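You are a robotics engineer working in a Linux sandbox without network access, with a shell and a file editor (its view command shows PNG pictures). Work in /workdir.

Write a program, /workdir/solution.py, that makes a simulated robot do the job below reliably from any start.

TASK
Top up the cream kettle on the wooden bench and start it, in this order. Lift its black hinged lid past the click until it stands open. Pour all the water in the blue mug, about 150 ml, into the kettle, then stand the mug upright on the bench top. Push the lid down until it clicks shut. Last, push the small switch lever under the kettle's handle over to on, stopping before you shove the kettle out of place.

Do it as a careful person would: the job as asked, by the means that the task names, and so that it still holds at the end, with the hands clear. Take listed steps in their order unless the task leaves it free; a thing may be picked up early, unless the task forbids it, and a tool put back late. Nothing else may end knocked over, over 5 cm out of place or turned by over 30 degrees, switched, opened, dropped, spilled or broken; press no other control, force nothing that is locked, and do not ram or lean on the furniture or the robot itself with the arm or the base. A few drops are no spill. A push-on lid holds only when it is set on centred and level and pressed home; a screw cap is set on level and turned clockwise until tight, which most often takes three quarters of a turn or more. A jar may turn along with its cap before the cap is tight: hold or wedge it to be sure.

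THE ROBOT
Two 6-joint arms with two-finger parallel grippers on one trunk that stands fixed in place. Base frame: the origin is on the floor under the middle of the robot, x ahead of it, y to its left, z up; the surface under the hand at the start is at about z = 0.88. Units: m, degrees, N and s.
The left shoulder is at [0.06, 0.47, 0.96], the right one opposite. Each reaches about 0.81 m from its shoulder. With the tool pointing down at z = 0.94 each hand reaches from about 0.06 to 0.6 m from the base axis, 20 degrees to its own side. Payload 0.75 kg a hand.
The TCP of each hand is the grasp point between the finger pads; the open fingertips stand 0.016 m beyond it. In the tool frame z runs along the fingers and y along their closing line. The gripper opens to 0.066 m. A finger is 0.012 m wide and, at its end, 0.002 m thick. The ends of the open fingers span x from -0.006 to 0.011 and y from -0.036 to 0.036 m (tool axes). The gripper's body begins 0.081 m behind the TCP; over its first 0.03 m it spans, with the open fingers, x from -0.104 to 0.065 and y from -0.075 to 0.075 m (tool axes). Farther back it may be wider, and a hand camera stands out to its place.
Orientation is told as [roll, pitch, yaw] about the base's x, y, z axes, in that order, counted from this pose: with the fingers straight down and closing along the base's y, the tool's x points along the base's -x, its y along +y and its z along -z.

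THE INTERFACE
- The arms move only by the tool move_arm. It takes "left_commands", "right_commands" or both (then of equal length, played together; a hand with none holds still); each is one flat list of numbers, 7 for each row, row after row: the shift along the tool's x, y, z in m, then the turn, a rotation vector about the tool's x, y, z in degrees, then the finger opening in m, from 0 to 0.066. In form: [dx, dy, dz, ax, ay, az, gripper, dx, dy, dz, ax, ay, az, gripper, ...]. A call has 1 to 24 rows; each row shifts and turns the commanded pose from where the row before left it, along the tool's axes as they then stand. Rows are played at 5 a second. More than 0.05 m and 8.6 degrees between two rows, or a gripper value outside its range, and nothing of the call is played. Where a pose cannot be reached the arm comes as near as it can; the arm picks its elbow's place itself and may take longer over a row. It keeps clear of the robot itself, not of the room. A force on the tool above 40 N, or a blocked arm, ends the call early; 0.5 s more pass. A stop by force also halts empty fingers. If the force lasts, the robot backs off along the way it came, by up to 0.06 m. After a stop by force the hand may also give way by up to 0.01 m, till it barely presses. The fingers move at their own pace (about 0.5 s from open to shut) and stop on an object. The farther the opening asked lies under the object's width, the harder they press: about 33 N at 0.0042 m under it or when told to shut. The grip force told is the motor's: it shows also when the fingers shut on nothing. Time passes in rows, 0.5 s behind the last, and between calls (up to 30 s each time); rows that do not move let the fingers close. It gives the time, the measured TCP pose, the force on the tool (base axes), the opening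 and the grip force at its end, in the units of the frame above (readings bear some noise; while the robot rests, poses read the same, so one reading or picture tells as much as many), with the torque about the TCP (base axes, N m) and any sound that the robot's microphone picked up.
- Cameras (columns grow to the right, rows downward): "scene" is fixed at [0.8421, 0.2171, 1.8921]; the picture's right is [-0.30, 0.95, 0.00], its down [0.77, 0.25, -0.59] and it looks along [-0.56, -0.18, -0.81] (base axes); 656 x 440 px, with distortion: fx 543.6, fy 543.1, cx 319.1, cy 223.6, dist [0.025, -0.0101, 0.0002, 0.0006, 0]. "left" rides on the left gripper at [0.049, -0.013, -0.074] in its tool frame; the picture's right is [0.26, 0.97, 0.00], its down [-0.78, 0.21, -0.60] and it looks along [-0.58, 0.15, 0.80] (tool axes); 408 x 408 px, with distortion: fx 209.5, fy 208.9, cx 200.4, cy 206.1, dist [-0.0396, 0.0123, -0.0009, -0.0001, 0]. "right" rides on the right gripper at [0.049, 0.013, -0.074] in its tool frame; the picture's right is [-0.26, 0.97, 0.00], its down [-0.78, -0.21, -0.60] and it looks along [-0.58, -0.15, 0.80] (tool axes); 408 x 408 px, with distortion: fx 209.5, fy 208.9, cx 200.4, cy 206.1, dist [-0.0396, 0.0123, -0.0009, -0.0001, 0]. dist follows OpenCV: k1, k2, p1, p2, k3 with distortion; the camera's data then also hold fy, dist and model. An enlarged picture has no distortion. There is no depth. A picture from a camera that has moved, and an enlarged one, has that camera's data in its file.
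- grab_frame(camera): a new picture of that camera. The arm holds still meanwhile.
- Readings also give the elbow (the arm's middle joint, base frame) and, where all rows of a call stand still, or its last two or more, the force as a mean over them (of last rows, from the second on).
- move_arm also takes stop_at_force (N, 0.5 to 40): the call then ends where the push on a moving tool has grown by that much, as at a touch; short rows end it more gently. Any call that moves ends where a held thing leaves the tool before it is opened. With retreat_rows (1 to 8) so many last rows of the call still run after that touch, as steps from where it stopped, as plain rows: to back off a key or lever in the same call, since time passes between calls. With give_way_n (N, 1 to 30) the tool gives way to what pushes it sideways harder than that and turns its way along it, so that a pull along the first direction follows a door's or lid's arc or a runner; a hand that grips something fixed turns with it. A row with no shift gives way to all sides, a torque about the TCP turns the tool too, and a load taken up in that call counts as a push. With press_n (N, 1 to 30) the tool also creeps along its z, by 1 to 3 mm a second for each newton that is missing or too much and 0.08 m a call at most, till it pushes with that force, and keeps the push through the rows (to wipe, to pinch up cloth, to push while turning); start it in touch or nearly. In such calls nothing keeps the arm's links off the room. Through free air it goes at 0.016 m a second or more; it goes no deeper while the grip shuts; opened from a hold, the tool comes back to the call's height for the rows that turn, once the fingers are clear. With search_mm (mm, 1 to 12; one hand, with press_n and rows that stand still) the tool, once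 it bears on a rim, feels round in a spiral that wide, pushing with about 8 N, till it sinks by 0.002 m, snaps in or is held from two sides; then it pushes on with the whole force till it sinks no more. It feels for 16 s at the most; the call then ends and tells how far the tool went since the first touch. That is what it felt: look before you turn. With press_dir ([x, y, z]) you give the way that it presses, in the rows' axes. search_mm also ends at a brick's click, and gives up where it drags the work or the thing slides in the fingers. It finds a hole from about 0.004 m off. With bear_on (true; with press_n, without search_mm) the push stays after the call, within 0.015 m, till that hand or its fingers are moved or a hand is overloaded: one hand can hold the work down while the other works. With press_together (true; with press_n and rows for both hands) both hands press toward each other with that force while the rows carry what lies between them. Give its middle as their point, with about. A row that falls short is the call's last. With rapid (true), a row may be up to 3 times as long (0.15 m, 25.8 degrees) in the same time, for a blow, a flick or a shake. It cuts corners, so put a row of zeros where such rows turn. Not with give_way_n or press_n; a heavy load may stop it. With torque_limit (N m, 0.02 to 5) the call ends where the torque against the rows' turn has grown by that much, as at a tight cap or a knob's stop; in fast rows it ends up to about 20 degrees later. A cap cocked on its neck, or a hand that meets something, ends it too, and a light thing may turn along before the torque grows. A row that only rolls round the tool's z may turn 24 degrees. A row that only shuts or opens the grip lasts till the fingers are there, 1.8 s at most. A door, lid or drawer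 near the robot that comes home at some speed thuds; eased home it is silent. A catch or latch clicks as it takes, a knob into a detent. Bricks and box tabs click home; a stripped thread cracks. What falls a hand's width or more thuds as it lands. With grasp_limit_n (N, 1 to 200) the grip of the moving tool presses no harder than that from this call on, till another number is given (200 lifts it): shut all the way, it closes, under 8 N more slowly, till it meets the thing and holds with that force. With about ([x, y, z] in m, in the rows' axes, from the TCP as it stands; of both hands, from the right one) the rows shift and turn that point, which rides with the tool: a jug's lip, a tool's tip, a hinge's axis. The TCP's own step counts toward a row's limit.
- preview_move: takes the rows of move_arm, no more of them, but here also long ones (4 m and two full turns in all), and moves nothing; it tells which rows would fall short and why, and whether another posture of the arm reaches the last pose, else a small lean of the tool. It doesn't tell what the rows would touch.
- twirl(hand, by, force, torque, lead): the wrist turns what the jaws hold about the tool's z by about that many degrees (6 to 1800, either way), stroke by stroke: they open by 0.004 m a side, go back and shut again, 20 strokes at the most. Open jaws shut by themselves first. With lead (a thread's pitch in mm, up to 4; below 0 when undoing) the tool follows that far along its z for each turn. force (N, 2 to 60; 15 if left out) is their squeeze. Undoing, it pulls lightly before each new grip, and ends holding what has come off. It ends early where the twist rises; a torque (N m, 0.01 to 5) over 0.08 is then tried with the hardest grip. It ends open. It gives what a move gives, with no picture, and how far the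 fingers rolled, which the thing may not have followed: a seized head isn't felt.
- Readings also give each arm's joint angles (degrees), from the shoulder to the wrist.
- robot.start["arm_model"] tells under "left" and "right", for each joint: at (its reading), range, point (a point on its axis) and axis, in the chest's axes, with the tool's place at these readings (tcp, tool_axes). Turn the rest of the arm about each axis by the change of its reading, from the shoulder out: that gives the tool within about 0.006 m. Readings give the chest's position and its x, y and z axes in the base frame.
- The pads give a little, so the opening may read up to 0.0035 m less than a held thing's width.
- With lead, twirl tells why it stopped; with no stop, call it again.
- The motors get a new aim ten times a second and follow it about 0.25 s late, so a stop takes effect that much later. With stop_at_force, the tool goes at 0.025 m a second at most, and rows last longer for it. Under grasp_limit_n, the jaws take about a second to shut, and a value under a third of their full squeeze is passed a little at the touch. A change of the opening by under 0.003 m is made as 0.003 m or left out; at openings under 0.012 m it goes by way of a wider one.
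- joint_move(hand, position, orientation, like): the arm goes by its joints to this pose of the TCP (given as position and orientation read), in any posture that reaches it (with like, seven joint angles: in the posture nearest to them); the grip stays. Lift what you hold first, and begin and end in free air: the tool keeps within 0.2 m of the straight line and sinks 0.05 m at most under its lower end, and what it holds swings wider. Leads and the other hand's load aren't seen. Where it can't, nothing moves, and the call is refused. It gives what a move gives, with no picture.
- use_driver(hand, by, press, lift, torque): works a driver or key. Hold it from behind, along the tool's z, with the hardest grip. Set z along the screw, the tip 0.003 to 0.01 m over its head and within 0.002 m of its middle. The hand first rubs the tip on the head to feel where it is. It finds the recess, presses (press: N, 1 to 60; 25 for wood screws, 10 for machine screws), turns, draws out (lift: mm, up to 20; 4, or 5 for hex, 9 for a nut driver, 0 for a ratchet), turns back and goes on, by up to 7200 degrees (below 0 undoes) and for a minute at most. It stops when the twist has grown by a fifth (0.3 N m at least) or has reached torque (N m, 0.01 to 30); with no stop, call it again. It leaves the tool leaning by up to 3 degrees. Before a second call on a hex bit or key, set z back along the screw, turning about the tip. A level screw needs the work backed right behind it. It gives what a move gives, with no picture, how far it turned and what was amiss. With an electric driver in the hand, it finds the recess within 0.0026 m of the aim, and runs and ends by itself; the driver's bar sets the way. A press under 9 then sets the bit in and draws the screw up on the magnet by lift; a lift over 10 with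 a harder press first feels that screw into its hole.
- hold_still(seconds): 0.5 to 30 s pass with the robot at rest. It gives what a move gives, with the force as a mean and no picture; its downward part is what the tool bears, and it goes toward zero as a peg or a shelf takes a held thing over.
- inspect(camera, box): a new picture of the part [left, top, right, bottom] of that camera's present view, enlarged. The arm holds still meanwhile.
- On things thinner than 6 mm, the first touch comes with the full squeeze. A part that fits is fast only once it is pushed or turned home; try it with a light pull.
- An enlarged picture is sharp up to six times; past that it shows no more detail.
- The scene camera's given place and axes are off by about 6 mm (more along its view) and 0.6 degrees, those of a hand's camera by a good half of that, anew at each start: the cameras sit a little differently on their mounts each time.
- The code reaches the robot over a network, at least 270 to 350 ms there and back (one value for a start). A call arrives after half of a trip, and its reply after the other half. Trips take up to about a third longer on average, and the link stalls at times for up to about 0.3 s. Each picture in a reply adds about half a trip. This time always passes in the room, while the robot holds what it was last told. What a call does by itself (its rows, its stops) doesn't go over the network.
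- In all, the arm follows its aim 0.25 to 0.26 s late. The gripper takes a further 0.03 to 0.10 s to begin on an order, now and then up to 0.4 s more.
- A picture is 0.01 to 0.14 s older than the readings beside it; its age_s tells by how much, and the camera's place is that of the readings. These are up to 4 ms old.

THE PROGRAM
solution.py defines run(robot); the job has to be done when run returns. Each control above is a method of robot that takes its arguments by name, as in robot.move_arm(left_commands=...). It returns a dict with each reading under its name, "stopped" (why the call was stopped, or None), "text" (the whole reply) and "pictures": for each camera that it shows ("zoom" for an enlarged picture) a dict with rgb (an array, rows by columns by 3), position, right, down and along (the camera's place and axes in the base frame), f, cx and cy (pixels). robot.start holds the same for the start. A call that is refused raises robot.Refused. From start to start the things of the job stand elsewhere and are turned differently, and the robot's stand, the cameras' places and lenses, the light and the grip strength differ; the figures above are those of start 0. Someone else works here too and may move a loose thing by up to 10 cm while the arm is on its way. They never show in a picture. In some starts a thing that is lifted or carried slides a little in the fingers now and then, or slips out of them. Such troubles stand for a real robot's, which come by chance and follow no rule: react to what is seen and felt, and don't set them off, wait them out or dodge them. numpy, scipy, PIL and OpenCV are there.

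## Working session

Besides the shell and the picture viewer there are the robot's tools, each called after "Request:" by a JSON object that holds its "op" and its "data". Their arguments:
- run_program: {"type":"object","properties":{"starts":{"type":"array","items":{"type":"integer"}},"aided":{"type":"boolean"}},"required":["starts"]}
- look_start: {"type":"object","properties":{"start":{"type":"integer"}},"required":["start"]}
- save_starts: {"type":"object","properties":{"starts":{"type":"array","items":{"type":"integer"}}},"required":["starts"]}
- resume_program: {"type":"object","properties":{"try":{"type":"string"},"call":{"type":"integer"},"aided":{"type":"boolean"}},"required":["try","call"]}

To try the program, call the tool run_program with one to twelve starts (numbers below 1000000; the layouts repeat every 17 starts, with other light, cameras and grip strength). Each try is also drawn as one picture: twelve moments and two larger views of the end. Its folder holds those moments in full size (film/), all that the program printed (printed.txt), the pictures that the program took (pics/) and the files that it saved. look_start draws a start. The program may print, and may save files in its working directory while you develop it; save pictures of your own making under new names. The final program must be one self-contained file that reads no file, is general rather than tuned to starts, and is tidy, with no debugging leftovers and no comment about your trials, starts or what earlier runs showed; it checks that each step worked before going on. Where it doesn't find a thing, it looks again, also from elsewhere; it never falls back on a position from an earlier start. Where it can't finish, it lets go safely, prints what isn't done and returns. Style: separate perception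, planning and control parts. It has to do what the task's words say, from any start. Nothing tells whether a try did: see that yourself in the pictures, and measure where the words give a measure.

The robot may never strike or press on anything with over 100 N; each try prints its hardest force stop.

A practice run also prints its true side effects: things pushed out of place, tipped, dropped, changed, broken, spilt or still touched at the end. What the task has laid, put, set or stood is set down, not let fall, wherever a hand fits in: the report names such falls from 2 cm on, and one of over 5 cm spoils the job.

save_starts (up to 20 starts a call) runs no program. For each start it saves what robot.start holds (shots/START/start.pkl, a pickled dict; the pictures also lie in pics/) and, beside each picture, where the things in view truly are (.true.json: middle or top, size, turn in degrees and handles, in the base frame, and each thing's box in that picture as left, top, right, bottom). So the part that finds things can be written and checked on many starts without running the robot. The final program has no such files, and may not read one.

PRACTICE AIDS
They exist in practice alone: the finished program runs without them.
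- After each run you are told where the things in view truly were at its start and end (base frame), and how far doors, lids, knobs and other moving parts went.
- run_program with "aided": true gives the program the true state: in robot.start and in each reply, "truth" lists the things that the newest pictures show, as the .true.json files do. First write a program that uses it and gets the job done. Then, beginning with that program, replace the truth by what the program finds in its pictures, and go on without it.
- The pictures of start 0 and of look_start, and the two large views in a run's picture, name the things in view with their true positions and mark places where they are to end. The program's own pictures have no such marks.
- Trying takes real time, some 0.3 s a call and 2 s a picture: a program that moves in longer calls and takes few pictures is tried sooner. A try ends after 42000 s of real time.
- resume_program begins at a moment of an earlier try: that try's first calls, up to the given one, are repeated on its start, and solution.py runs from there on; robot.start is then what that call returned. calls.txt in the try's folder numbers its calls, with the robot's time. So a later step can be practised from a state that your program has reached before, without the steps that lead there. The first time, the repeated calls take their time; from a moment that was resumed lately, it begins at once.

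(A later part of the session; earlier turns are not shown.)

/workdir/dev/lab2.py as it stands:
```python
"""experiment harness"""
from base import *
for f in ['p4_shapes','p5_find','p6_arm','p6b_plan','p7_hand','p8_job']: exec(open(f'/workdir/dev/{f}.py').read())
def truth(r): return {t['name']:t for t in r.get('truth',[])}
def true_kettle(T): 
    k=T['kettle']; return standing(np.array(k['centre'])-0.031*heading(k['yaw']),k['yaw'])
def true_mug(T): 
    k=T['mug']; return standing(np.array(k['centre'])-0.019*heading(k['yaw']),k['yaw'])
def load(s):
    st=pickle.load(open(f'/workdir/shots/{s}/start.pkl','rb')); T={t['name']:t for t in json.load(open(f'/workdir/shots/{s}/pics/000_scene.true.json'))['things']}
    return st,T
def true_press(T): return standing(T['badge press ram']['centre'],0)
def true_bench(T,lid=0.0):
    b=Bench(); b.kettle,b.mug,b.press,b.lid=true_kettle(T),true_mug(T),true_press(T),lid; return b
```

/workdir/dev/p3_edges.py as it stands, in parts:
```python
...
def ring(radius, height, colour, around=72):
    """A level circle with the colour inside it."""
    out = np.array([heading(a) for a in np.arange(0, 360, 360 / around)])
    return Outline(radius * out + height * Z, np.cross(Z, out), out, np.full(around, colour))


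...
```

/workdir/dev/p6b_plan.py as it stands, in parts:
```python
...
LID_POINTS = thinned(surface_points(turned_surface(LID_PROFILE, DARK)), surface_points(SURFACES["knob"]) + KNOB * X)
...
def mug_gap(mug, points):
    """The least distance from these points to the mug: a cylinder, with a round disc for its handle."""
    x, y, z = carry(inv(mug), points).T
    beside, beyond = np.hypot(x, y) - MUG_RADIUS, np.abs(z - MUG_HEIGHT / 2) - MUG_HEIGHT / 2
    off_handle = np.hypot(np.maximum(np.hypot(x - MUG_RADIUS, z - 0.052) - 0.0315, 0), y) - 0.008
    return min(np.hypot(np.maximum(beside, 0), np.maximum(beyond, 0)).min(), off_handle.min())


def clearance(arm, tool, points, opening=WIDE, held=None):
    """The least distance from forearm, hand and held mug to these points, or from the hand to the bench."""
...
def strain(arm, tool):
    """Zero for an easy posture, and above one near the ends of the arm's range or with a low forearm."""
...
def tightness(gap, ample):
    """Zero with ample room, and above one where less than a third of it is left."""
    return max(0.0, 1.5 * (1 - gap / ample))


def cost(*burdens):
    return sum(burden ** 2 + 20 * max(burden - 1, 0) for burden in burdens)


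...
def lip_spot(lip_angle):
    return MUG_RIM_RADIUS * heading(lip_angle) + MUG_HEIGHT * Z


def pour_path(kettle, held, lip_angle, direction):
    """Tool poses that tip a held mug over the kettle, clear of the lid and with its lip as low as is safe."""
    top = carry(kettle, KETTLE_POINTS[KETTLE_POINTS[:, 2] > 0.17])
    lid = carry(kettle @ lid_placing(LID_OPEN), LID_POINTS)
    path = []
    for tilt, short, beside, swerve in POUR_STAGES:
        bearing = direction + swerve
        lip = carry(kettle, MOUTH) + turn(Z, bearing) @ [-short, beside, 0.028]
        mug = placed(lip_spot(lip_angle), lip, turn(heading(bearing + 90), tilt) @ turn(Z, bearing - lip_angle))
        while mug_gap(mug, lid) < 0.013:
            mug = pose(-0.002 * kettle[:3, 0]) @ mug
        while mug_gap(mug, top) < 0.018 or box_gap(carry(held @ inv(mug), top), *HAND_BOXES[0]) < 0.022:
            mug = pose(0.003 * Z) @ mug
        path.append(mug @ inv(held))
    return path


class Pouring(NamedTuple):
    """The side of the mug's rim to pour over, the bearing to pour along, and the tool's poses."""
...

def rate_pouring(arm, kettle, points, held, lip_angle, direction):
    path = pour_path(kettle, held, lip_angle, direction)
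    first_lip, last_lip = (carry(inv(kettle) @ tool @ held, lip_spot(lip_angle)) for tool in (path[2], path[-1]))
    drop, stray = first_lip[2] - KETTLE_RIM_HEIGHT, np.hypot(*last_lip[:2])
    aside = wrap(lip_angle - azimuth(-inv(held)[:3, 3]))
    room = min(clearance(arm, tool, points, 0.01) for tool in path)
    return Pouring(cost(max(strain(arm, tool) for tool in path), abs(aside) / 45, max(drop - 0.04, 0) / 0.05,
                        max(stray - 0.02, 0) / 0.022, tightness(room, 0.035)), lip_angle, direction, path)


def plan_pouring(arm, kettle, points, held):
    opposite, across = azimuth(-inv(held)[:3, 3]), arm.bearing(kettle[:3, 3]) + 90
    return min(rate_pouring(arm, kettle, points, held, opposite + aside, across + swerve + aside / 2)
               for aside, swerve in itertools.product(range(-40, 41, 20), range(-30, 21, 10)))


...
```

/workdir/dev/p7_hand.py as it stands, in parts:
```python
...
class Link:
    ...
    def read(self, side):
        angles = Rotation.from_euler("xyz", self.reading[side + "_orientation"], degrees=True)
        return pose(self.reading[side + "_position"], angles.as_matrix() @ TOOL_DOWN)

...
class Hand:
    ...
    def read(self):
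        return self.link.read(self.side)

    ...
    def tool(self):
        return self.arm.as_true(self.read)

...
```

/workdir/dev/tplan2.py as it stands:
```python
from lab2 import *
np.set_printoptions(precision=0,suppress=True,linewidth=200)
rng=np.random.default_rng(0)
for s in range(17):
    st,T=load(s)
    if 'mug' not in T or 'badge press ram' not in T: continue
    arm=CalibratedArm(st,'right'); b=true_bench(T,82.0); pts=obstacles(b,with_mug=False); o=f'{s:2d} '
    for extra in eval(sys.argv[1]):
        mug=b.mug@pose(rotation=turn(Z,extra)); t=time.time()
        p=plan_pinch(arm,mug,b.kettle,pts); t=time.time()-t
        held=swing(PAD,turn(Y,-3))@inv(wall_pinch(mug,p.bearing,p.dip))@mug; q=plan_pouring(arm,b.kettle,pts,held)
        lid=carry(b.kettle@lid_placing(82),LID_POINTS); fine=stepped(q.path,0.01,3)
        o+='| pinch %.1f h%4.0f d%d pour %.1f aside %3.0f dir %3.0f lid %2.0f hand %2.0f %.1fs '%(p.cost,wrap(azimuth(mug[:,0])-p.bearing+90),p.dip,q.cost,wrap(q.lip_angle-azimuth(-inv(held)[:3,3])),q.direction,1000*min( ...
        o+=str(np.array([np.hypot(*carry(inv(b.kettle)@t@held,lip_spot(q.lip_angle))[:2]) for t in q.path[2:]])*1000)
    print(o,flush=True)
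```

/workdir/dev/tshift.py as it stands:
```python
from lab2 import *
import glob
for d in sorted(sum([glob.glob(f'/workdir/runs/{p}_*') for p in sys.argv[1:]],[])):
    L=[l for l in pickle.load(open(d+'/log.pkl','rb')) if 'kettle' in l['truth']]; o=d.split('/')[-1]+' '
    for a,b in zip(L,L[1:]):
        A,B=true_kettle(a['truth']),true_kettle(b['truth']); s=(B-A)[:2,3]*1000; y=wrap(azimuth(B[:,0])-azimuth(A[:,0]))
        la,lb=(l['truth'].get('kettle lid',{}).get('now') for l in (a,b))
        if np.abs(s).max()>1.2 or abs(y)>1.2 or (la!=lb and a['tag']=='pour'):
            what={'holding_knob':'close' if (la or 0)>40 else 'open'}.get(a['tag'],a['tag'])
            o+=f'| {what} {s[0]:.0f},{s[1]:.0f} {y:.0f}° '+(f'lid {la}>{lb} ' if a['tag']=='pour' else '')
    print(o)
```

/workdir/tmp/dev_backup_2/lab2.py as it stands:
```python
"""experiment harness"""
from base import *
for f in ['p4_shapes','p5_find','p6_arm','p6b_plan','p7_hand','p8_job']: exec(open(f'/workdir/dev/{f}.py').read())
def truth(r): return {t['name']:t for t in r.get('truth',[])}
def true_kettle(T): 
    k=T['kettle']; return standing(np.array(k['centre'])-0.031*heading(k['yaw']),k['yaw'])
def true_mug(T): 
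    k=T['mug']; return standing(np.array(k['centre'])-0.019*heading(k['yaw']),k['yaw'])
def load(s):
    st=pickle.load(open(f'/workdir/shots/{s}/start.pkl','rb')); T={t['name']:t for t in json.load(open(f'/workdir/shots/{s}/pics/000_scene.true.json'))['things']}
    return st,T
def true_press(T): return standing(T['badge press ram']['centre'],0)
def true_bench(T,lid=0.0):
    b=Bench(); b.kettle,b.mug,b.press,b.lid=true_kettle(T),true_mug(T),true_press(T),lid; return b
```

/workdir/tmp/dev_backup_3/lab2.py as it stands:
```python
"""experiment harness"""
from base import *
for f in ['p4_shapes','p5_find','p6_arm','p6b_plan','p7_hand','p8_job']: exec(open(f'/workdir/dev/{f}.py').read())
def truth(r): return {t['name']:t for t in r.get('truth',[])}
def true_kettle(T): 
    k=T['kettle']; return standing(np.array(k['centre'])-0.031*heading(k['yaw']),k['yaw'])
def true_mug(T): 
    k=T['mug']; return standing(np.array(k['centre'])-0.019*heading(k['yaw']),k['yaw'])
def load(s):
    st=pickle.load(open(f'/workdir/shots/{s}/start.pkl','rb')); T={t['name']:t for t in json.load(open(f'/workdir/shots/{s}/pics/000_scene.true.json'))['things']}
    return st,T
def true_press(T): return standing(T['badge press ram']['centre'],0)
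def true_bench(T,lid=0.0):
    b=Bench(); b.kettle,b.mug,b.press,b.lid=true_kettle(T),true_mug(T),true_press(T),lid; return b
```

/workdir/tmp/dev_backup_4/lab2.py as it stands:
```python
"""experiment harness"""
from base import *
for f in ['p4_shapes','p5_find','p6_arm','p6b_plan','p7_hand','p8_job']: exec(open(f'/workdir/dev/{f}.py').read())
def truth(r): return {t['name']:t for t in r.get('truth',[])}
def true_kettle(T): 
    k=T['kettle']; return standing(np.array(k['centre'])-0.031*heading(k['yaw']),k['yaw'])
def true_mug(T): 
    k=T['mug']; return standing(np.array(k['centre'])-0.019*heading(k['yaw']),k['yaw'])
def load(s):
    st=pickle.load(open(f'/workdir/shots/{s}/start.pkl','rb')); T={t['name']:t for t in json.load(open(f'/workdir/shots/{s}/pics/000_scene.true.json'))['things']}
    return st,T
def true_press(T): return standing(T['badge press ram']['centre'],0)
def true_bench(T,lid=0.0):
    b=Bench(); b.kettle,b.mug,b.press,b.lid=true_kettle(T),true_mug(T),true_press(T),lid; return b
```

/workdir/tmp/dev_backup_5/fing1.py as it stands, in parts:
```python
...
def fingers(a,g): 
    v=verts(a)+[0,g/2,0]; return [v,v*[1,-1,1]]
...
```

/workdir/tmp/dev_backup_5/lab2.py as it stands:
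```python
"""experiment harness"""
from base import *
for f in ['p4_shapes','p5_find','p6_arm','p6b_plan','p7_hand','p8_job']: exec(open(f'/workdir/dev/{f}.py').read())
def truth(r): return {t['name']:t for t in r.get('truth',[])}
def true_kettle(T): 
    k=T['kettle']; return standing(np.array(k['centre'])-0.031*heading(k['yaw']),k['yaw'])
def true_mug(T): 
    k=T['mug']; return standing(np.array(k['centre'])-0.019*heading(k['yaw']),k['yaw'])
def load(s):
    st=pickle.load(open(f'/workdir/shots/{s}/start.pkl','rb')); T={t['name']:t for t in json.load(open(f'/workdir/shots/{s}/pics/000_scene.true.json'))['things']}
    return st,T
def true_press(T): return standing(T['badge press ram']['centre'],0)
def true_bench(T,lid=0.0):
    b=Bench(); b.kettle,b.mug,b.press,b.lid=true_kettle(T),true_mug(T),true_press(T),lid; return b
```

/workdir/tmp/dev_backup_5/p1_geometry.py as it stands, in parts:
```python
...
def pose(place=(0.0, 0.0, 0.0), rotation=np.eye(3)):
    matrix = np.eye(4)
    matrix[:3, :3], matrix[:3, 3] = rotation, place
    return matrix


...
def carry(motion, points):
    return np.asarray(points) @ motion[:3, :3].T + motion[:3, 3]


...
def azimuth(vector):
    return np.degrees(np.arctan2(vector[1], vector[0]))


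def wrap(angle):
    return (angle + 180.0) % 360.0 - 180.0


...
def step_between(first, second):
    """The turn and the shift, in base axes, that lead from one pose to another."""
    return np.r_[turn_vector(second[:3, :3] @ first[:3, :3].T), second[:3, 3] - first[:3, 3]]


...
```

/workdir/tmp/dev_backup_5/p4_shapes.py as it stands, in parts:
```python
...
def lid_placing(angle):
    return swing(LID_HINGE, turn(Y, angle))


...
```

```bash
cd /workdir; for d in runs/037*; do echo $d; grep "SW\|holding_knob l\|held\|plan \[" $d/trace.txt | tail -n +3; done; python3 dev/tshift.py 037
```

```text
runs/037_start18
13 75.1 take_mug held 0.90 41 dip 56 depth 22.6 ahead 4.5 roll 0.9 tilt 3/1 err [ 2.3 -3.1 -0.1] g 0.0056 str 0.50
16 82.6 pour held 0.94 44 dip 56 depth 22.3 ahead 3.7 roll 0.3 tilt 24/23 err [ 2.5 -1.5  3. ] g 0.0056 str 0.80
    plan [  0.6 137.5 146.9] [  0.6 137.5 146.9]
17 87.5 pour held 0.87 40 dip 57 depth 22.3 ahead 2.0 roll -4.7 tilt 37/36 err [ 0.7 -0.3  2.8] g 0.0052 str 0.82
    plan [  0.6 137.5 146.9] [  0.9 137.5 152.9]
18 98.3 pour held 0.94 44 dip 57 depth 21.9 ahead 1.4 roll -5.7 tilt 109/109 err [ 0.1 -2.  -1.8] g 0.0052 str 0.60
19 106.9 lower_mug held 0.94 44 dip 56 depth 21.3 ahead 1.6 roll -5.8 tilt 23/22 err [ 2.3 -0.9  2.7] g 0.0052 str 0.80
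20 113.2 lower_mug held 0.93 43 dip 56 depth 21.2 ahead 2.1 roll -5.6 tilt 1/2 err [ 1.9 -2.6 -1.2] g 0.0052 str 0.52
25 133.1 holding_knob l sup 0.64 136 shift 3.9 0.9 
26 138.3 holding_knob l sup 0.70 77 shift 5.1 0.8 
SW 80 lid 81.7 kettle [0.401, -0.068, 0.994] 89.0 0 off(lid axes) [ 0.4 -0.5 -0.8] turn 0.4 way [-1.  1. -1.] trim [0.1 0.3 0. ] q [-42.1  30.4  66.2 -86.5  47.6  61.7]
SW 70.0 lid 75.2 kettle [0.401, -0.072, 0.994] 90.0 0 off(lid axes) [0.8 0.2 0.2] turn 0.5 way [-1. -1. -1.] trim [0.1 0.3 0. ] q [-44.8  29.7  65.1 -80.4  40.6  56.3]
SW 60.0 lid 66.5 kettle [0.402, -0.072, 0.994] 90.0 0 off(lid axes) [ 0.3 -1.1  1.9] turn 0.6 way [-1.  1. -1.] trim [0.1 0.3 0. ] q [-47.5  30.   63.  -72.1  34.7  49.6]
SW 50.0 lid 57.7 kettle [0.402, -0.072, 0.994] 90.0 0 off(lid axes) [-0.1 -1.8  4.3] turn 0.7 way [-1.  1. -1.] trim [0.1 0.3 0. ] q [-50.2  30.6  60.6 -60.5  29.6  40.4]
SW 40.0 lid 48.1 kettle [0.401, -0.073, 0.994] 91.0 0 off(lid axes) [-0.9 -1.8  4.9] turn 0.8 way [-1.  1. -1.] trim [0.1 0.3 0. ] q [-52.8  32.   58.  -47.5  26.   30.4]
SW 30.0 lid 39.3 kettle [0.401, -0.073, 0.994] 91.0 0 off(lid axes) [-0.9 -1.8  7.4] turn 1.3 way [-1.  1. -1.] trim [0.1 0.3 0. ] q [-55.2  33.3  56.2 -33.8  23.   20.1]
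SW 20.0 lid 29.1 kettle [0.401, -0.073, 0.994] 90.0 0 off(lid axes) [-1.4 -1.6  8.2] turn 1.1 way [-1.  1. -1.] trim [0.1 0.3 0. ] q [-57.4  34.9  54.4 -19.2  21.4  10.3]
SW 10.0 lid 17.8 kettle [0.4, -0.072, 0.994] 89.0 1 off(lid axes) [-0.9  0.6  9. ] turn 1.1 way [-1.  1.  1.] trim [0.1 0.3 0. ] q [-59.3  36.1  54.4  -8.   19.3   4.1]
SW 2 lid 8.5 kettle [0.399, -0.072, 0.994] 88.0 1 off(lid axes) [-0.7  1.3  7.8] turn 1.1 way [-1.  1.  1.] trim [0.1 0.3 0. ] q [-60.4  37.1  54.7   0.8  18.   -0.5]
runs/037_start226
13 78.5 take_mug held 0.91 43 dip 47 depth 19.8 ahead 7.7 roll 1.7 tilt 3/3 err [ 4.8  0.7 -2.2] g 0.0073 str 0.61
16 88.6 pour held 0.80 37 dip 48 depth 20.3 ahead 7.4 roll 1.0 tilt 23/24 err [5.5 1.1 3.2] g 0.007 str 0.85
    plan [  0.5  58.9 147.2] [  0.5  58.9 147.2]
17 93.0 pour held 0.85 40 dip 49 depth 20.2 ahead 6.4 roll 0.6 tilt 41/41 err [ 4.4 -0.3  0.1] g 0.007 str 0.85
    plan [  0.5  58.9 147.2] [  0.5  58.9 147.2]
18 103.3 pour held 0.91 53 dip 58 depth 20.0 ahead -0.6 roll -6.3 tilt 100/101 err [ 5.7 -4.4 -4.1] g 0.0053 str 0.64
19 110.8 lower_mug held 0.82 46 dip 57 depth 19.1 ahead 0.2 roll -6.3 tilt 16/16 err [2.9 0.9 2.3] g 0.0053 str 0.85
20 120.8 lower_mug held 0.94 54 dip 57 depth 19.0 ahead 0.2 roll -5.5 tilt 1/2 err [ 3.3  3.5 -0.7] g 0.0053 str 0.68
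25 142.3 holding_knob l sup 0.66 134 shift 3.9 0.6 
26 147.5 holding_knob l sup 0.67 65 shift 2.1 1.0 
SW 80 lid 81.9 kettle [0.4, -0.064, 0.994] 90.0 0 off(lid axes) [-0.4 -1.  -0.7] turn 0.2 way [-1.  1. -1.] trim [0.  0.2 0.2] q [-41.   27.5  68.8 -87.8  45.9  66.2]
SW 70.0 lid 73.0 kettle [0.4, -0.064, 0.994] 90.0 0 off(lid axes) [-0.1 -1.4  1.3] turn 0.3 way [-1. -1. -1.] trim [0.  0.2 0.2] q [-43.5  27.1  67.5 -82.4  39.6  61.5]
SW 60.0 lid 64.4 kettle [0.4, -0.064, 0.994] 90.0 0 off(lid axes) [ 0.2 -2.   2.6] turn 0.2 way [-1.  1. -1.] trim [0.  0.2 0.2] q [-46.3  27.3  65.6 -74.3  33.5  54.9]
SW 50.0 lid 55.0 kettle [0.4, -0.064, 0.994] 90.0 0 off(lid axes) [ 0.2 -2.4  3.3] turn 0.7 way [-1.  1. -1.] trim [0.  0.2 0.2] q [-49.3  27.9  63.8 -64.2  27.5  47. ]
SW 40.0 lid 46.6 kettle [0.4, -0.064, 0.994] 90.0 0 off(lid axes) [ 0.9 -2.8  5.4] turn 0.8 way [-1.  1. -1.] trim [0.  0.2 0.2] q [-51.7  29.   61.7 -52.1  23.9  37.6]
SW 30.0 lid 37.0 kettle [0.4, -0.064, 0.994] 90.0 0 off(lid axes) [ 0.5 -3.4  5.8] turn 0.8 way [-1.  1. -1.] trim [0.  0.2 0.2] q [-54.3  30.6  59.5 -36.6  21.   25.9]
SW 20.0 lid 26.6 kettle [0.4, -0.064, 0.994] 89.0 0 off(lid axes) [-0.  -3.   4.9] turn 0.6 way [-1.  1. -1.] trim [0.  0.2 0.2] q [-56.5  32.3  58.1 -23.6  19.1  17.3]
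SW 10.0 lid 15.5 kettle [0.398, -0.064, 0.994] 88.0 0 off(lid axes) [ 0.3 -1.4  5. ] turn 0.7 way [-1.  1.  1.] trim [0.  0.2 0.2] q [-58.3  33.5  58.1 -12.1  17.   10.5]
SW 2 lid 7.1 kettle [0.398, -0.064, 0.994] 88.0 0 off(lid axes) [-0.4 -0.   3.6] turn 0.6 way [-1.  1.  1.] trim [0.  0.2 0.2] q [-59.4  34.6  58.2  -3.9  15.9   6.2]
runs/037_start228
13 76.6 take_mug held 0.93 54 dip 49 depth 19.8 ahead 6.3 roll 0.9 tilt 4/2 err [4.1 0.6 2.3] g 0.0055 str 0.46
16 84.7 pour held 0.98 55 dip 48 depth 19.1 ahead 6.2 roll 0.8 tilt 24/24 err [1.6 2.5 1.1] g 0.0055 str 0.80
    plan [  0.4  66.6 136.3] [  0.3  66.6 136.3]
17 89.7 pour held 1.01 71 dip 51 depth 15.8 ahead 3.5 roll 0.8 tilt 42/42 err [ 0.6  3.2 -1.8] g 0.0046 str 0.85
    plan [  0.3  66.6 136.3] [  0.3  66.6 136.3]
18 99.8 pour held 0.95 70 dip 52 depth 15.5 ahead 1.4 roll 0.3 tilt 109/108 err [ 4.3  1.3 -6.4] g 0.0046 str 0.72
19 108.4 lower_mug held 1.00 70 dip 51 depth 15.3 ahead 3.2 roll 0.1 tilt 23/23 err [ 0.7  2.8 -1.1] g 0.0046 str 0.82
20 114.1 lower_mug held 0.92 71 dip 53 depth 14.6 ahead 2.2 roll 1.5 tilt 2/1 err [4.5 1.  2.6] g 0.0039 str 0.51
25 135.8 holding_knob l sup 0.71 153 shift 3.8 0.3 
26 141.1 holding_knob l sup 0.54 52 shift 3.2 1.2 
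SW 80 lid 81.4 kettle [0.453, -0.043, 0.994] 88.0 0 off(lid axes) [-0.6 -0.3 -1.1] turn 0.6 way [-1.  1. -1.] trim [0.2 0.1 0.6] q [-37.2  34.   64.5 -93.9  49.1  66.1]
SW 70.0 lid 72.2 kettle [0.453, -0.043, 0.994] 88.0 0 off(lid axes) [ 0.  -0.   0.6] turn 0.6 way [-1. -1. -1.] trim [0.2 0.1 0.6] q [-39.9  32.7  63.6 -87.5  41.4  61.8]
SW 60.0 lid 62.4 kettle [0.452, -0.043, 0.994] 88.0 0 off(lid axes) [-0.1 -0.5  0.8] turn 0.6 way [-1. -1. -1.] trim [0.2 0.1 0.6] q [-42.8  32.5  61.2 -77.1  34.4  54.1]
SW 50.0 lid 52.8 kettle [0.452, -0.043, 0.994] 89.0 0 off(lid axes) [ 0.1 -0.8  1.9] turn 0.6 way [-1.  1. -1.] trim [0.2 0.1 0.6] q [-45.6  33.   58.5 -64.   29.2  44.5]
SW 40.0 lid 43.1 kettle [0.452, -0.043, 0.994] 89.0 0 off(lid axes) [ 0.2 -1.4  2.3] turn 0.7 way [-1.  1. -1.] trim [0.2 0.1 0.6] q [-48.3  34.1  55.9 -49.3  25.4  34. ]
SW 30.0 lid 33.9 kettle [0.452, -0.043, 0.994] 89.0 0 off(lid axes) [ 0.6 -1.7  3.4] turn 0.8 way [-1.  1. -1.] trim [0.2 0.1 0.6] q [-50.9  35.4  53.6 -32.7  23.1  22. ]
SW 20.0 lid 24.3 kettle [0.452, -0.042, 0.994] 89.0 0 off(lid axes) [ 1.  -2.1  4.1] turn 0.9 way [-1.  1. -1.] trim [0.2 0.1 0.6] q [-53.1  36.8  52.1 -17.8  21.5  12.3]
SW 10.0 lid 14.2 kettle [0.451, -0.042, 0.994] 89.0 0 off(lid axes) [ 2.1 -1.9  4.2] turn 0.7 way [-1.  1. -1.] trim [0.2 0.1 0.6] q [-55.2  37.9  52.   -3.   19.9   3.5]
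SW 2 lid 4.8 kettle [0.451, -0.041, 0.994] 89.0 1 off(lid axes) [ 2.5 -0.8  3.1] turn 0.7 way [-1.  1.  1.] trim [0.2 0.1 0.6] q [-56.5  38.6  52.8   6.9  18.3  -1.4]
037_start18 | open -0,-1 -2° | swing_lid 1,-4 1° | swing_lid -2,1 -1° | swing_lid -2,0 -1° | swing_lid -1,4 0° 
037_start226 | open -1,-1 -3° | pour 2,3 3° lid 81.8>82.0 | swing_lid -3,0 -1° | swing_lid -2,1 -1° 
037_start228 | open 1,-1 -3° | swing_lid -3,2 -1° 
```

```bash
cd /workdir; cp tmp/solution_lab3.py solution.py; cat > dev/tpg2.py <<'E'
from lab2 import *
import glob
for d in sorted(sum([glob.glob(f'/workdir/runs/{p}_*') for p in sys.argv[1:]],[])):
    L=pickle.load(open(d+'/log.pkl','rb')); P=[l for l in L if l['tag']=='pour' and l['side']=='right' and 'fit' in l]
    if len(P)<3: continue
    l=P[2]; K=l['kettle']; m=l['truth']['mug']; KT=true_kettle(P[1]['truth']); o=d.split('/')[-1]
    err=carry(l['tool']@l['fit'],[0.019,0,0.0475])-K[:3,3]-(m['centre']-KT[:3,3]); tool=pose(-err+KT[:3,3]-K[:3,3])@l['tool']
    lid=carry(KT@lid_placing(82),LID_POINTS)
    ch=step_between(P[1]['fit'],l['fit'])
    print(o,'gap now %.0f without swivel %.0f'%(1000*mug_gap(tool@l['fit'],lid),1000*mug_gap(tool@P[1]['fit'],lid)),'turn in tool',ch[:3].round(),'widths',P[1]['g'],l['g'],'lip',(1000*carry(inv(KT)@tool@l['fit'],ring(MUG_RIM_RADIUS,MUG_HEIGHT,0).points)[carry(tool@l['fit'],ring(MUG_RIM_RADIUS,MUG_HEIGHT,0).points)[:,2].argmin()]).round())
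E
python3 dev/tpg2.py 031 035 036 037; sed -i 's/while mug_gap(mug, lid) < 0.013:/while mug_gap(mug, lid) < 0.02:/' dev/p6b_plan.py;  python3 dev/tplan2.py "[0]"
```

```text
031_start18 gap now 2 without swivel 2 turn in tool [0. 1. 0.] widths 0.0067 0.0063 lip [-12.  -8. 259.]
031_start211 gap now 6 without swivel 7 turn in tool [ 0. -0.  1.] widths 0.0067 0.0067 lip [-15.  -8. 264.]
031_start218 gap now 16 without swivel 16 turn in tool [-1.  0.  1.] widths 0.0058 0.0055 lip [-14.  -4. 286.]
031_start226 gap now -7 without swivel -6 turn in tool [-1.  0.  1.] widths 0.0053 0.0049 lip [-13.  -1. 264.]
031_start231 gap now 12 without swivel 13 turn in tool [-1. -0.  2.] widths 0.0055 0.0055 lip [ -2.   0. 266.]
031_start255 gap now 24 without swivel 28 turn in tool [-5. -2.  6.] widths 0.0058 0.0058 lip [-13.  -0. 259.]
035_start18 gap now 3 without swivel 3 turn in tool [-1.  0.  1.] widths 0.0067 0.0067 lip [-12.  -7. 258.]
035_start202 gap now 17 without swivel 22 turn in tool [-0. -4.  2.] widths 0.0049 0.0043 lip [-19. -11. 261.]
035_start214 gap now 21 without swivel 22 turn in tool [-1.  0.  2.] widths 0.0057 0.0055 lip [ -9.  -2. 259.]
035_start231 gap now 21 without swivel 22 turn in tool [0. 0. 0.] widths 0.0066 0.0066 lip [-10.  -6. 259.]
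035_start232 gap now 19 without swivel 20 turn in tool [-2.  0.  2.] widths 0.0053 0.0053 lip [-12.  -7. 269.]
035_start248 gap now 22 without swivel 24 turn in tool [-3. -3.  5.] widths 0.0056 0.0056 lip [ -9.   4. 257.]
035_start278 gap now 1 without swivel 1 turn in tool [-0.  0.  1.] widths 0.0054 0.0053 lip [ -9.  -8. 268.]
036_start204 gap now 36 without swivel 38 turn in tool [ 1. -1.  1.] widths 0.0053 0.005 lip [-25. -18. 251.]
036_start207 gap now 20 without swivel 21 turn in tool [-0.  0.  1.] widths 0.0064 0.0064 lip [-11.  -3. 261.]
036_start209 gap now 113 without swivel 116 turn in tool [-1. -5.  1.] widths 0.0055 0.0045 lip [-93.   0. 239.]
036_start213 gap now 18 without swivel 19 turn in tool [ 1. -4. -1.] widths 0.0054 0.0042 lip [-18. -11. 274.]
036_start216 gap now 22 without swivel 22 turn in tool [-0.  0.  0.] widths 0.007 0.0067 lip [-14.  -7. 264.]
036_start228 gap now -0 without swivel 5 turn in tool [ 0. -4.  2.] widths 0.0053 0.0039 lip [-17.  -8. 264.]
037_start18 gap now 24 without swivel 24 turn in tool [-1. -0.  1.] widths 0.0052 0.0052 lip [-25. -11. 268.]
037_start226 gap now 2 without swivel 13 turn in tool [-4. -9.  7.] widths 0.007 0.0053 lip [-13.   1. 239.]
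037_start228 gap now 9 without swivel 12 turn in tool [ 0. -1.  1.] widths 0.0046 0.0046 lip [-17.  -8. 262.]
 0 | pinch 0.3 h -73 d38 pour 0.5 aside   0 dir 133 lid 21 hand 24 3.0s [33. 28. 24. 20. 17.]
 1 | pinch 0.0 h  54 d54 pour 0.8 aside  20 dir 138 lid 21 hand 21 2.8s [33. 28. 24. 20. 22.]
 2 | pinch 0.9 h -62 d46 pour 0.4 aside   0 dir 137 lid 21 hand 22 2.8s [33. 28. 24. 20. 17.]
 3 | pinch 0.1 h-122 d46 pour 0.4 aside   0 dir 137 lid 21 hand 24 3.9s [33. 28. 24. 20. 17.]
 4 | pinch 0.2 h 131 d46 pour 0.5 aside   0 dir 135 lid 20 hand 22 4.1s [33. 28. 24. 20. 17.]
 5 | pinch 0.1 h 104 d46 pour 0.7 aside -20 dir 138 lid 20 hand 18 4.1s [33. 28. 24. 20. 22.]
 6 | pinch 0.0 h  53 d54 pour 0.8 aside  20 dir 139 lid 21 hand 22 4.0s [33. 28. 24. 20. 22.]
 7 | pinch 0.3 h 111 d38 pour 0.5 aside   0 dir 125 lid 17 hand 21 4.2s [33. 29. 25. 21. 20.]
 8 | pinch 0.2 h 118 d38 pour 0.5 aside   0 dir 125 lid 20 hand 21 3.7s [33. 29. 25. 21. 18.]
 9 | pinch 0.5 h  43 d38 pour 0.5 aside   0 dir 134 lid 25 hand 22 3.2s [33. 28. 24. 20. 26.]
10 | pinch 0.2 h-109 d38 pour 0.3 aside   0 dir 129 lid 22 hand 24 3.2s [33. 28. 25. 21. 18.]
11 | pinch 0.3 h -74 d38 pour 0.5 aside   0 dir 133 lid 21 hand 24 3.1s [33. 28. 24. 20. 17.]
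12 | pinch 0.2 h -97 d38 pour 0.6 aside   0 dir 137 lid 21 hand 24 4.2s [33. 28. 24. 20. 17.]
13 | pinch 0.2 h  58 d38 pour 0.9 aside  20 dir 132 lid 22 hand 23 3.9s [33. 28. 24. 20. 23.]
14 | pinch 1.2 h -65 d38 pour 0.7 aside   0 dir 137 lid 21 hand 24 3.7s [33. 28. 24. 20. 17.]
15 | pinch 0.2 h 130 d46 pour 0.6 aside   0 dir 134 lid 21 hand 19 4.1s [33. 28. 24. 20. 17.]
16 | pinch 0.7 h-141 d38 pour 0.9 aside   0 dir 128 lid 22 hand 24 4.0s [33. 28. 25. 21. 18.]
```

```bash
cd /workdir; python3 - <<'E'
p='dev/p6b_plan.py'; s=open(p).read()
a=s.index('def rate_pouring('); b=s.index('def plan_pouring')
s=s[:a]+'''def rate_pouring(arm, kettle, points, held, lip_angle, direction):
    """The lip is best opposite the fingers. Least good is their far side: the mug's weight then swivels it."""
    path = pour_path(kettle, held, lip_angle, direction)
    first_lip, last_lip = (carry(inv(kettle) @ tool @ held, lip_spot(lip_angle)) for tool in (path[2], path[-1]))
    drop, stray = first_lip[2] - KETTLE_RIM_HEIGHT, np.hypot(*last_lip[:2])
    aside = wrap(lip_angle - azimuth(-inv(held)[:3, 3]))
    room = min(clearance(arm, tool, points, 0.01) for tool in path)
    burdens = (max(strain(arm, tool) for tool in path), max(aside / 50, -aside / 25), tightness(room, 0.035),
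               max(drop - 0.04, 0) / 0.05, max(stray - 0.02, 0) / 0.024)
    return Pouring(cost(*burdens), lip_angle, direction, path)


'''+s[b:]
s=s.replace("itertools.product(range(-40, 41, 20), range(-30, 21, 10))","itertools.product((-20, 0, 10, 20, 40), range(-30, 21, 10))")
open(p,'w').write(s)
E
python3 dev/tplan2.py "[0]"
```

```text
 0 | pinch 0.3 h -73 d38 pour 0.5 aside   0 dir 133 lid 21 hand 24 4.2s [33. 28. 24. 20. 17.]
 1 | pinch 0.0 h  54 d54 pour 0.8 aside  20 dir 138 lid 21 hand 21 4.2s [33. 28. 24. 20. 22.]
 2 | pinch 0.9 h -62 d46 pour 0.4 aside   0 dir 137 lid 21 hand 22 3.9s [33. 28. 24. 20. 17.]
 3 | pinch 0.1 h-122 d46 pour 0.4 aside   0 dir 137 lid 21 hand 24 3.9s [33. 28. 24. 20. 17.]
 4 | pinch 0.2 h 131 d46 pour 0.5 aside   0 dir 135 lid 20 hand 22 4.2s [33. 28. 24. 20. 17.]
 5 | pinch 0.3 h 114 d38 pour 0.4 aside   0 dir 128 lid 18 hand 24 4.0s [33. 28. 25. 21. 21.]
 6 | pinch 0.0 h  53 d54 pour 0.7 aside  20 dir 139 lid 21 hand 22 3.0s [33. 28. 24. 20. 22.]
 7 | pinch 0.3 h 111 d38 pour 0.5 aside   0 dir 125 lid 17 hand 21 3.4s [33. 29. 25. 21. 20.]
 8 | pinch 0.2 h 118 d38 pour 0.5 aside   0 dir 135 lid 18 hand 22 4.5s [33. 28. 24. 20. 24.]
 9 | pinch 0.5 h  43 d38 pour 0.5 aside   0 dir 134 lid 25 hand 22 4.0s [33. 28. 24. 20. 26.]
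10 | pinch 0.1 h-109 d46 pour 0.5 aside   0 dir 139 lid 21 hand 24 4.5s [33. 28. 24. 20. 17.]
11 | pinch 0.3 h -74 d38 pour 0.5 aside   0 dir 133 lid 21 hand 24 3.9s [33. 28. 24. 20. 17.]
12 | pinch 0.2 h -97 d38 pour 0.6 aside   0 dir 137 lid 21 hand 24 4.2s [33. 28. 24. 20. 17.]
13 | pinch 0.2 h  58 d38 pour 0.9 aside  10 dir 127 lid 27 hand 23 4.0s [33. 29. 25. 21. 25.]
14 | pinch 1.2 h -65 d38 pour 0.7 aside   0 dir 137 lid 21 hand 24 3.6s [33. 28. 24. 20. 17.]
15 | pinch 0.2 h 130 d46 pour 0.6 aside   0 dir 134 lid 21 hand 19 3.1s [33. 28. 24. 20. 17.]
16 | pinch 0.7 h-141 d38 pour 0.9 aside   0 dir 128 lid 22 hand 24 4.0s [33. 28. 25. 21. 18.]
```

Request:
{"op": "run_program", "data": {"starts": [226,205,210,211,217,212], "aided": true}}

```text
start 226: the program ran to its end; ended at 201 s after 114 calls; force stops 0; side effects: none; picture: runs/038_start226/film.png
truly, at the start (base frame, m): kettle lid middle [0.399, -0.095, 1.095], turned to -0.0 degrees (shut 0.0, open 82.0); mug middle [0.463, -0.272, 0.927], turned 11.0 degrees; kettle middle [0.4, -0.067, 0.994], turned 90.0 degrees; merchandise bench top [0.565, -0.5, 0.88], turned -90.0 degrees; kettle switch middle [0.497, -0.043, 0.918], turned to -0.0 degrees (shut 0.0, open 14.0); heat press lid middle [0.529, 0.55, 1.217], turned to 55.0 degrees (shut -1.0, open 55.0); badge press ram middle [0.515, -0.45, 1.027], slid to -0.0 (shut 0.0, open 0.078); heat press heat knob middle [0.35, 0.327, 0.932], turned to 0.0 degrees (shut 0.0, open 270.0); badge press lever middle [0.571, -0.45, 1.255], turned to -0.0 degrees (shut 0.0, open 60.0); heat press power switch middle [0.356, 0.277, 0.934], turned to -12.0 degrees (shut -12.0, open 12.0); badge blank middle [0.3, -0.678,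 0.882], turned -90.0 degrees; badge blank middle [0.39, -0.678, 0.882], turned -90.0 degrees; badge blank middle [0.48, -0.678, 0.882], turned -90.0 degrees
truly, at the end (base frame, m): kettle lid middle [0.4, -0.095, 1.095], turned to -0.0 degrees (shut 0.0, open 82.0); mug middle [0.462, -0.276, 0.927], turned 8.0 degrees; kettle middle [0.401, -0.067, 0.994], turned 88.0 degrees; merchandise bench top [0.565, -0.5, 0.88], turned -90.0 degrees; kettle switch middle [0.498, -0.048, 0.909], turned to 14.0 degrees (shut 0.0, open 14.0); heat press power switch middle [0.356, 0.277, 0.934], turned to -12.0 degrees (shut -12.0, open 12.0); heat press heat knob middle [0.35, 0.327, 0.932], turned to 0.0 degrees (shut 0.0, open 270.0); kettle base middle [0.4, -0.098, 0.891], turned 90.0 degrees; badge press lever middle [0.571, -0.45, 1.255], turned to -0.0 degrees (shut 0.0, open 60.0)
truly, parts that move: kettle lid turns from 0 (shut) to 82 (open) degrees: -0 at the start, -0 to 82 on the way, -0 at the end; kettle switch turns from 0 (shut) to 14 (open) degrees: -0 at the start, -0 to 14 on the way, 14 at the end; heat press lid turns from -1 (shut) to 55 (open) degrees: 55 at the start, 55 to 55 on the way, 55 at the end; badge press ram slides from 0 (shut) to 78 (open) mm: -0 at the start, -0 to -0 on the way, -0 at the end; heat press heat knob turns from 0 (shut) to 270 (open) degrees: 0 at the start, 0 to 0 on the way, 0 at the end; badge press lever turns from 0 (shut) to 60 (open) degrees: -0 at the start, -0 to -0 on the way, -0 at the end; heat press power switch turns from -12 (shut) to 12 (open) degrees: -12 at the start, -12 to -12 on the way, -12 at the end
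Done.

start 205: the program ran to its end; ended at 189 s after 110 calls; force stops 0; side effects: none; picture: runs/038_start205/film.png
truly, at the start (base frame, m): kettle lid middle [0.399, -0.095, 1.095], turned to -0.0 degrees (shut 0.0, open 82.0); mug middle [0.366, -0.346, 0.927], turned -22.0 degrees; kettle middle [0.4, -0.067, 0.994], turned 90.0 degrees; merchandise bench top [0.565, -0.4, 0.88], turned -90.0 degrees; kettle switch middle [0.497, -0.043, 0.918], turned to -0.0 degrees (shut 0.0, open 14.0); heat press heat knob middle [0.35, 0.427, 0.932], turned to 0.0 degrees (shut 0.0, open 270.0); heat press power switch middle [0.356, 0.377, 0.934], turned to -12.0 degrees (shut -12.0, open 12.0); badge press ram middle [0.515, -0.35, 1.027], slid to -0.0 (shut 0.0, open 0.078); heat press lid middle [0.529, 0.65, 1.217], turned to 55.0 degrees (shut -1.0, open 55.0); badge press lever middle [0.571, -0.35, 1.255], turned to -0.0 degrees (shut 0.0, open 60.0); badge blank middle [0.3, -0.678, 0.882], turned -90.0 degrees; badge blank middle [0.39, -0.678, 0.882], turned -90.0 degrees; badge blank middle [0.48, -0.678, 0.882], turned -90.0 degrees
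truly, at the end (base frame, m): kettle lid middle [0.397, -0.094, 1.095], turned to -0.0 degrees (shut 0.0, open 82.0); mug middle [0.364, -0.346, 0.927], turned -23.0 degrees; kettle middle [0.4, -0.066, 0.994], turned 86.0 degrees; merchandise bench top [0.565, -0.4, 0.88], turned -90.0 degrees; kettle switch middle [0.496, -0.048, 0.909], turned to 14.0 degrees (shut 0.0, open 14.0); badge press ram middle [0.515, -0.35, 1.027], slid to -0.0 (shut 0.0, open 0.078); badge press lever middle [0.571, -0.35, 1.255], turned to -0.0 degrees (shut 0.0, open 60.0); kettle base middle [0.4, -0.098, 0.891], turned 90.0 degrees
truly, parts that move: kettle lid turns from 0 (shut) to 82 (open) degrees: -0 at the start, -0 to 82 on the way, -0 at the end; kettle switch turns from 0 (shut) to 14 (open) degrees: -0 at the start, -0 to 14 on the way, 14 at the end; heat press heat knob turns from 0 (shut) to 270 (open) degrees: 0 at the start, 0 to 0 on the way, 0 at the end; heat press power switch turns from -12 (shut) to 12 (open) degrees: -12 at the start, -12 to -12 on the way, -12 at the end; badge press ram slides from 0 (shut) to 78 (open) mm: -0 at the start, -0 to -0 on the way, -0 at the end; heat press lid turns from -1 (shut) to 55 (open) degrees: 55 at the start, 55 to 55 on the way, 55 at the end; badge press lever turns from 0 (shut) to 60 (open) degrees: -0 at the start, -0 to -0 on the way, -0 at the end
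Done.

start 210: the program ran to its end; ended at 194 s after 112 calls; force stops 0; side effects: none; picture: runs/038_start210/film.png
truly, at the start (base frame, m): kettle lid middle [0.399, -0.079, 1.095], turned to -0.0 degrees (shut 0.0, open 82.0); mug middle [0.438, -0.25, 0.927], turned -15.0 degrees; kettle middle [0.4, -0.051, 0.994], turned 90.0 degrees; merchandise bench top [0.565, -0.45, 0.88], turned -90.0 degrees; kettle switch middle [0.497, -0.027, 0.918], turned to -0.0 degrees (shut 0.0, open 14.0); heat press heat knob middle [0.35, 0.377, 0.932], turned to 0.0 degrees (shut 0.0, open 270.0); badge press ram middle [0.515, -0.4, 1.027], slid to -0.0 (shut 0.0, open 0.078); heat press lid middle [0.529, 0.6, 1.217], turned to 55.0 degrees (shut -1.0, open 55.0); heat press power switch middle [0.356, 0.327, 0.934], turned to -12.0 degrees (shut -12.0, open 12.0); badge press lever middle [0.571, -0.4, 1.255], turned to -0.0 degrees (shut 0.0, open 60.0); badge blank middle [0.3, -0.662, 0.882], turned -90.0 degrees; badge blank middle [0.39, -0.662, 0.882], turned -90.0 degrees; badge blank middle [0.48, -0.662, 0.882], turned -90.0 degrees
truly, at the end (base frame, m): kettle lid middle [0.395, -0.081, 1.095], turned to -0.0 degrees (shut 0.0, open 82.0); mug middle [0.434, -0.248, 0.927], turned -12.0 degrees; kettle middle [0.397, -0.053, 0.994], turned 88.0 degrees; merchandise bench top [0.565, -0.45, 0.88], turned -90.0 degrees; kettle switch middle [0.493, -0.034, 0.909], turned to 14.0 degrees (shut 0.0, open 14.0); kettle base middle [0.4, -0.082, 0.891], turned 90.0 degrees; badge press lever middle [0.571, -0.4, 1.255], turned to -0.0 degrees (shut 0.0, open 60.0); badge press ram middle [0.515, -0.4, 1.027], slid to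 -0.0 (shut 0.0, open 0.078)
truly, parts that move: kettle lid turns from 0 (shut) to 82 (open) degrees: -0 at the start, -0 to 81.8 on the way, -0 at the end; kettle switch turns from 0 (shut) to 14 (open) degrees: -0 at the start, -0 to 14 on the way, 14 at the end; heat press heat knob turns from 0 (shut) to 270 (open) degrees: 0 at the start, 0 to 0 on the way, 0 at the end; badge press ram slides from 0 (shut) to 78 (open) mm: -0 at the start, -0 to -0 on the way, -0 at the end; heat press lid turns from -1 (shut) to 55 (open) degrees: 55 at the start, 55 to 55 on the way, 55 at the end; heat press power switch turns from -12 (shut) to 12 (open) degrees: -12 at the start, -12 to -12 on the way, -12 at the end; badge press lever turns from 0 (shut) to 60 (open) degrees: -0 at the start, -0 to -0 on the way, -0 at the end
Done.

start 211: the program ran to its end; ended at 204 s after 108 calls; force stops 0; side effects: none; picture: runs/038_start211/film.png
truly, at the start (base frame, m): kettle lid middle [0.449, -0.071, 1.095], turned to -0.0 degrees (shut 0.0, open 82.0); mug middle [0.329, -0.343, 0.927], turned 73.0 degrees; kettle middle [0.45, -0.043, 0.994], turned 90.0 degrees; merchandise bench top [0.615, -0.35, 0.88], turned -90.0 degrees; kettle switch middle [0.547, -0.019, 0.918], turned to -0.0 degrees (shut 0.0, open 14.0); heat press heat knob middle [0.4, 0.477, 0.932], turned to 0.0 degrees (shut 0.0, open 270.0); heat press power switch middle [0.406, 0.427, 0.934], turned to -12.0 degrees (shut -12.0, open 12.0); badge blank middle [0.35, -0.654, 0.882], turned -90.0 degrees; badge press ram middle [0.565, -0.3, 1.027], slid to -0.0 (shut 0.0, open 0.078); badge blank middle [0.44, -0.654, 0.882], turned -90.0 degrees; heat press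 lid middle [0.579, 0.7, 1.217], turned to 55.0 degrees (shut -1.0, open 55.0); badge press lever middle [0.621, -0.3, 1.255], turned to -0.0 degrees (shut 0.0, open 60.0); badge blank middle [0.53, -0.654, 0.882], turned -90.0 degrees
truly, at the end (base frame, m): kettle lid middle [0.45, -0.07, 1.095], turned to -0.0 degrees (shut 0.0, open 82.0); mug middle [0.332, -0.345, 0.927], turned 66.0 degrees; kettle middle [0.452, -0.042, 0.994], turned 88.0 degrees; merchandise bench top [0.615, -0.35, 0.88], turned -90.0 degrees; kettle switch middle [0.548, -0.021, 0.909], turned to 14.0 degrees (shut 0.0, open 14.0); badge press ram middle [0.565, -0.3, 1.027], slid to -0.0 (shut 0.0, open 0.078); badge press lever middle [0.621, -0.3, 1.255], turned to -0.0 degrees (shut 0.0, open 60.0); kettle base middle [0.45, -0.074, 0.891], turned 90.0 degrees
truly, parts that move: kettle lid turns from 0 (shut) to 82 (open) degrees: -0 at the start, -0 to 82 on the way, -0 at the end; kettle switch turns from 0 (shut) to 14 (open) degrees: -0 at the start, -0 to 14 on the way, 14 at the end; heat press heat knob turns from 0 (shut) to 270 (open) degrees: 0 at the start, 0 to 0 on the way, 0 at the end; heat press power switch turns from -12 (shut) to 12 (open) degrees: -12 at the start, -12 to -12 on the way, -12 at the end; badge press ram slides from 0 (shut) to 78 (open) mm: -0 at the start, -0 to -0 on the way, -0 at the end; heat press lid turns from -1 (shut) to 55 (open) degrees: 55 at the start, 55 to 55 on the way, 55 at the end; badge press lever turns from 0 (shut) to 60 (open) degrees: -0 at the start, -0 to -0 on the way, -0 at the end
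Done.

start 217: the program ran to its end; ended at 189 s after 107 calls; force stops 0; side effects: none; picture: runs/038_start217/film.png
truly, at the start (base frame, m): kettle lid middle [0.449, 0.024, 1.095], turned to -0.0 degrees (shut 0.0, open 82.0); mug middle [0.38, -0.275, 0.927], turned 29.0 degrees; kettle middle [0.45, 0.052, 0.994], turned 90.0 degrees; merchandise bench top [0.615, -0.25, 0.88], turned -90.0 degrees; kettle switch middle [0.547, 0.076, 0.918], turned to -0.0 degrees (shut 0.0, open 14.0); heat press power switch middle [0.406, 0.527, 0.934], turned to -12.0 degrees (shut -12.0, open 12.0); heat press heat knob middle [0.4, 0.577, 0.932], turned to 0.0 degrees (shut 0.0, open 270.0); badge blank middle [0.35, -0.559, 0.882], turned -90.0 degrees; badge blank middle [0.44, -0.559, 0.882], turned -90.0 degrees; badge blank middle [0.53, -0.559, 0.882], turned -90.0 degrees; badge press ram middle [0.565, -0.2, 1.027], slid to -0.0 (shut 0.0, open 0.078); heat press lid middle [0.579, 0.8, 1.217], turned to 55.0 degrees (shut -1.0, open 55.0); badge press lever middle [0.621, -0.2, 1.255], turned to -0.0 degrees (shut 0.0, open 60.0)
truly, at the end (base frame, m): kettle lid middle [0.447, 0.025, 1.095], turned to -0.0 degrees (shut 0.0, open 82.0); mug middle [0.378, -0.279, 0.927], turned 25.0 degrees; kettle middle [0.448, 0.053, 0.994], turned 88.0 degrees; merchandise bench top [0.615, -0.25, 0.88], turned -90.0 degrees; kettle switch middle [0.544, 0.074, 0.909], turned to 14.0 degrees (shut 0.0, open 14.0); badge press lever middle [0.621, -0.2, 1.255], turned to -0.0 degrees (shut 0.0, open 60.0); badge press ram middle [0.565, -0.2, 1.027], slid to -0.0 (shut 0.0, open 0.078); kettle base middle [0.45, 0.021, 0.891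], turned 90.0 degrees
truly, parts that move: kettle lid turns from 0 (shut) to 82 (open) degrees: -0 at the start, -0 to 82 on the way, -0 at the end; kettle switch turns from 0 (shut) to 14 (open) degrees: -0 at the start, -0 to 14 on the way, 14 at the end; heat press power switch turns from -12 (shut) to 12 (open) degrees: -12 at the start, -12 to -12 on the way, -12 at the end; heat press heat knob turns from 0 (shut) to 270 (open) degrees: 0 at the start, 0 to 0 on the way, 0 at the end; badge press ram slides from 0 (shut) to 78 (open) mm: -0 at the start, -0 to -0 on the way, -0 at the end; heat press lid turns from -1 (shut) to 55 (open) degrees: 55 at the start, 55 to 55 on the way, 55 at the end; badge press lever turns from 0 (shut) to 60 (open) degrees: -0 at the start, -0 to -0 on the way, -0 at the end
Done.

start 212: the program ran to its end; ended at 192 s after 108 calls; force stops 0; side effects: none; picture: runs/038_start212/film.png
truly, at the start (base frame, m): kettle lid middle [0.391, 0.003, 1.095], turned to -0.0 degrees (shut 0.0, open 82.0); mug middle [0.411, -0.237, 0.927], turned 80.0 degrees; kettle middle [0.392, 0.031, 0.994], turned 90.0 degrees; merchandise bench top [0.615, -0.45, 0.88], turned -90.0 degrees; kettle switch middle [0.489, 0.055, 0.918], turned to -0.0 degrees (shut 0.0, open 14.0); badge blank middle [0.292, -0.58, 0.882], turned -90.0 degrees; badge press ram middle [0.565, -0.4, 1.027], slid to -0.0 (shut 0.0, open 0.078); badge blank middle [0.382, -0.58, 0.882], turned -90.0 degrees; heat press lid middle [0.579, 0.6, 1.217], turned to 55.0 degrees (shut -1.0, open 55.0); badge press lever middle [0.621, -0.4, 1.255], turned to -0.0 degrees (shut 0.0, open 60.0); badge blank middle [0.472, -0.58, 0.882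], turned -90.0 degrees
truly, at the end (base frame, m): kettle lid middle [0.389, 0.006, 1.095], turned to -0.0 degrees (shut 0.0, open 82.0); mug middle [0.408, -0.241, 0.927], turned 80.0 degrees; kettle middle [0.391, 0.034, 0.994], turned 87.0 degrees; merchandise bench top [0.615, -0.45, 0.88], turned -90.0 degrees; kettle switch middle [0.487, 0.053, 0.909], turned to 14.0 degrees (shut 0.0, open 14.0); kettle base middle [0.392, 0.0, 0.891], turned 90.0 degrees
truly, parts that move: kettle lid turns from 0 (shut) to 82 (open) degrees: -0 at the start, -0 to 82 on the way, -0 at the end; kettle switch turns from 0 (shut) to 14 (open) degrees: -0 at the start, -0 to 14 on the way, 14 at the end; badge press ram slides from 0 (shut) to 78 (open) mm: -0 at the start, -0 to -0 on the way, -0 at the end; heat press lid turns from -1 (shut) to 55 (open) degrees: 55 at the start, 55 to 55 on the way, 55 at the end; badge press lever turns from 0 (shut) to 60 (open) degrees: -0 at the start, -0 to -0 on the way, -0 at the end; heat press power switch turns from -12 (shut) to 12 (open) degrees: -12 at the start, -12 to -12 on the way, -12 at the end; heat press heat knob turns from 0 (shut) to 270 (open) degrees: 0 at the start, 0 to 0 on the way, 0 at the end
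Done.
```

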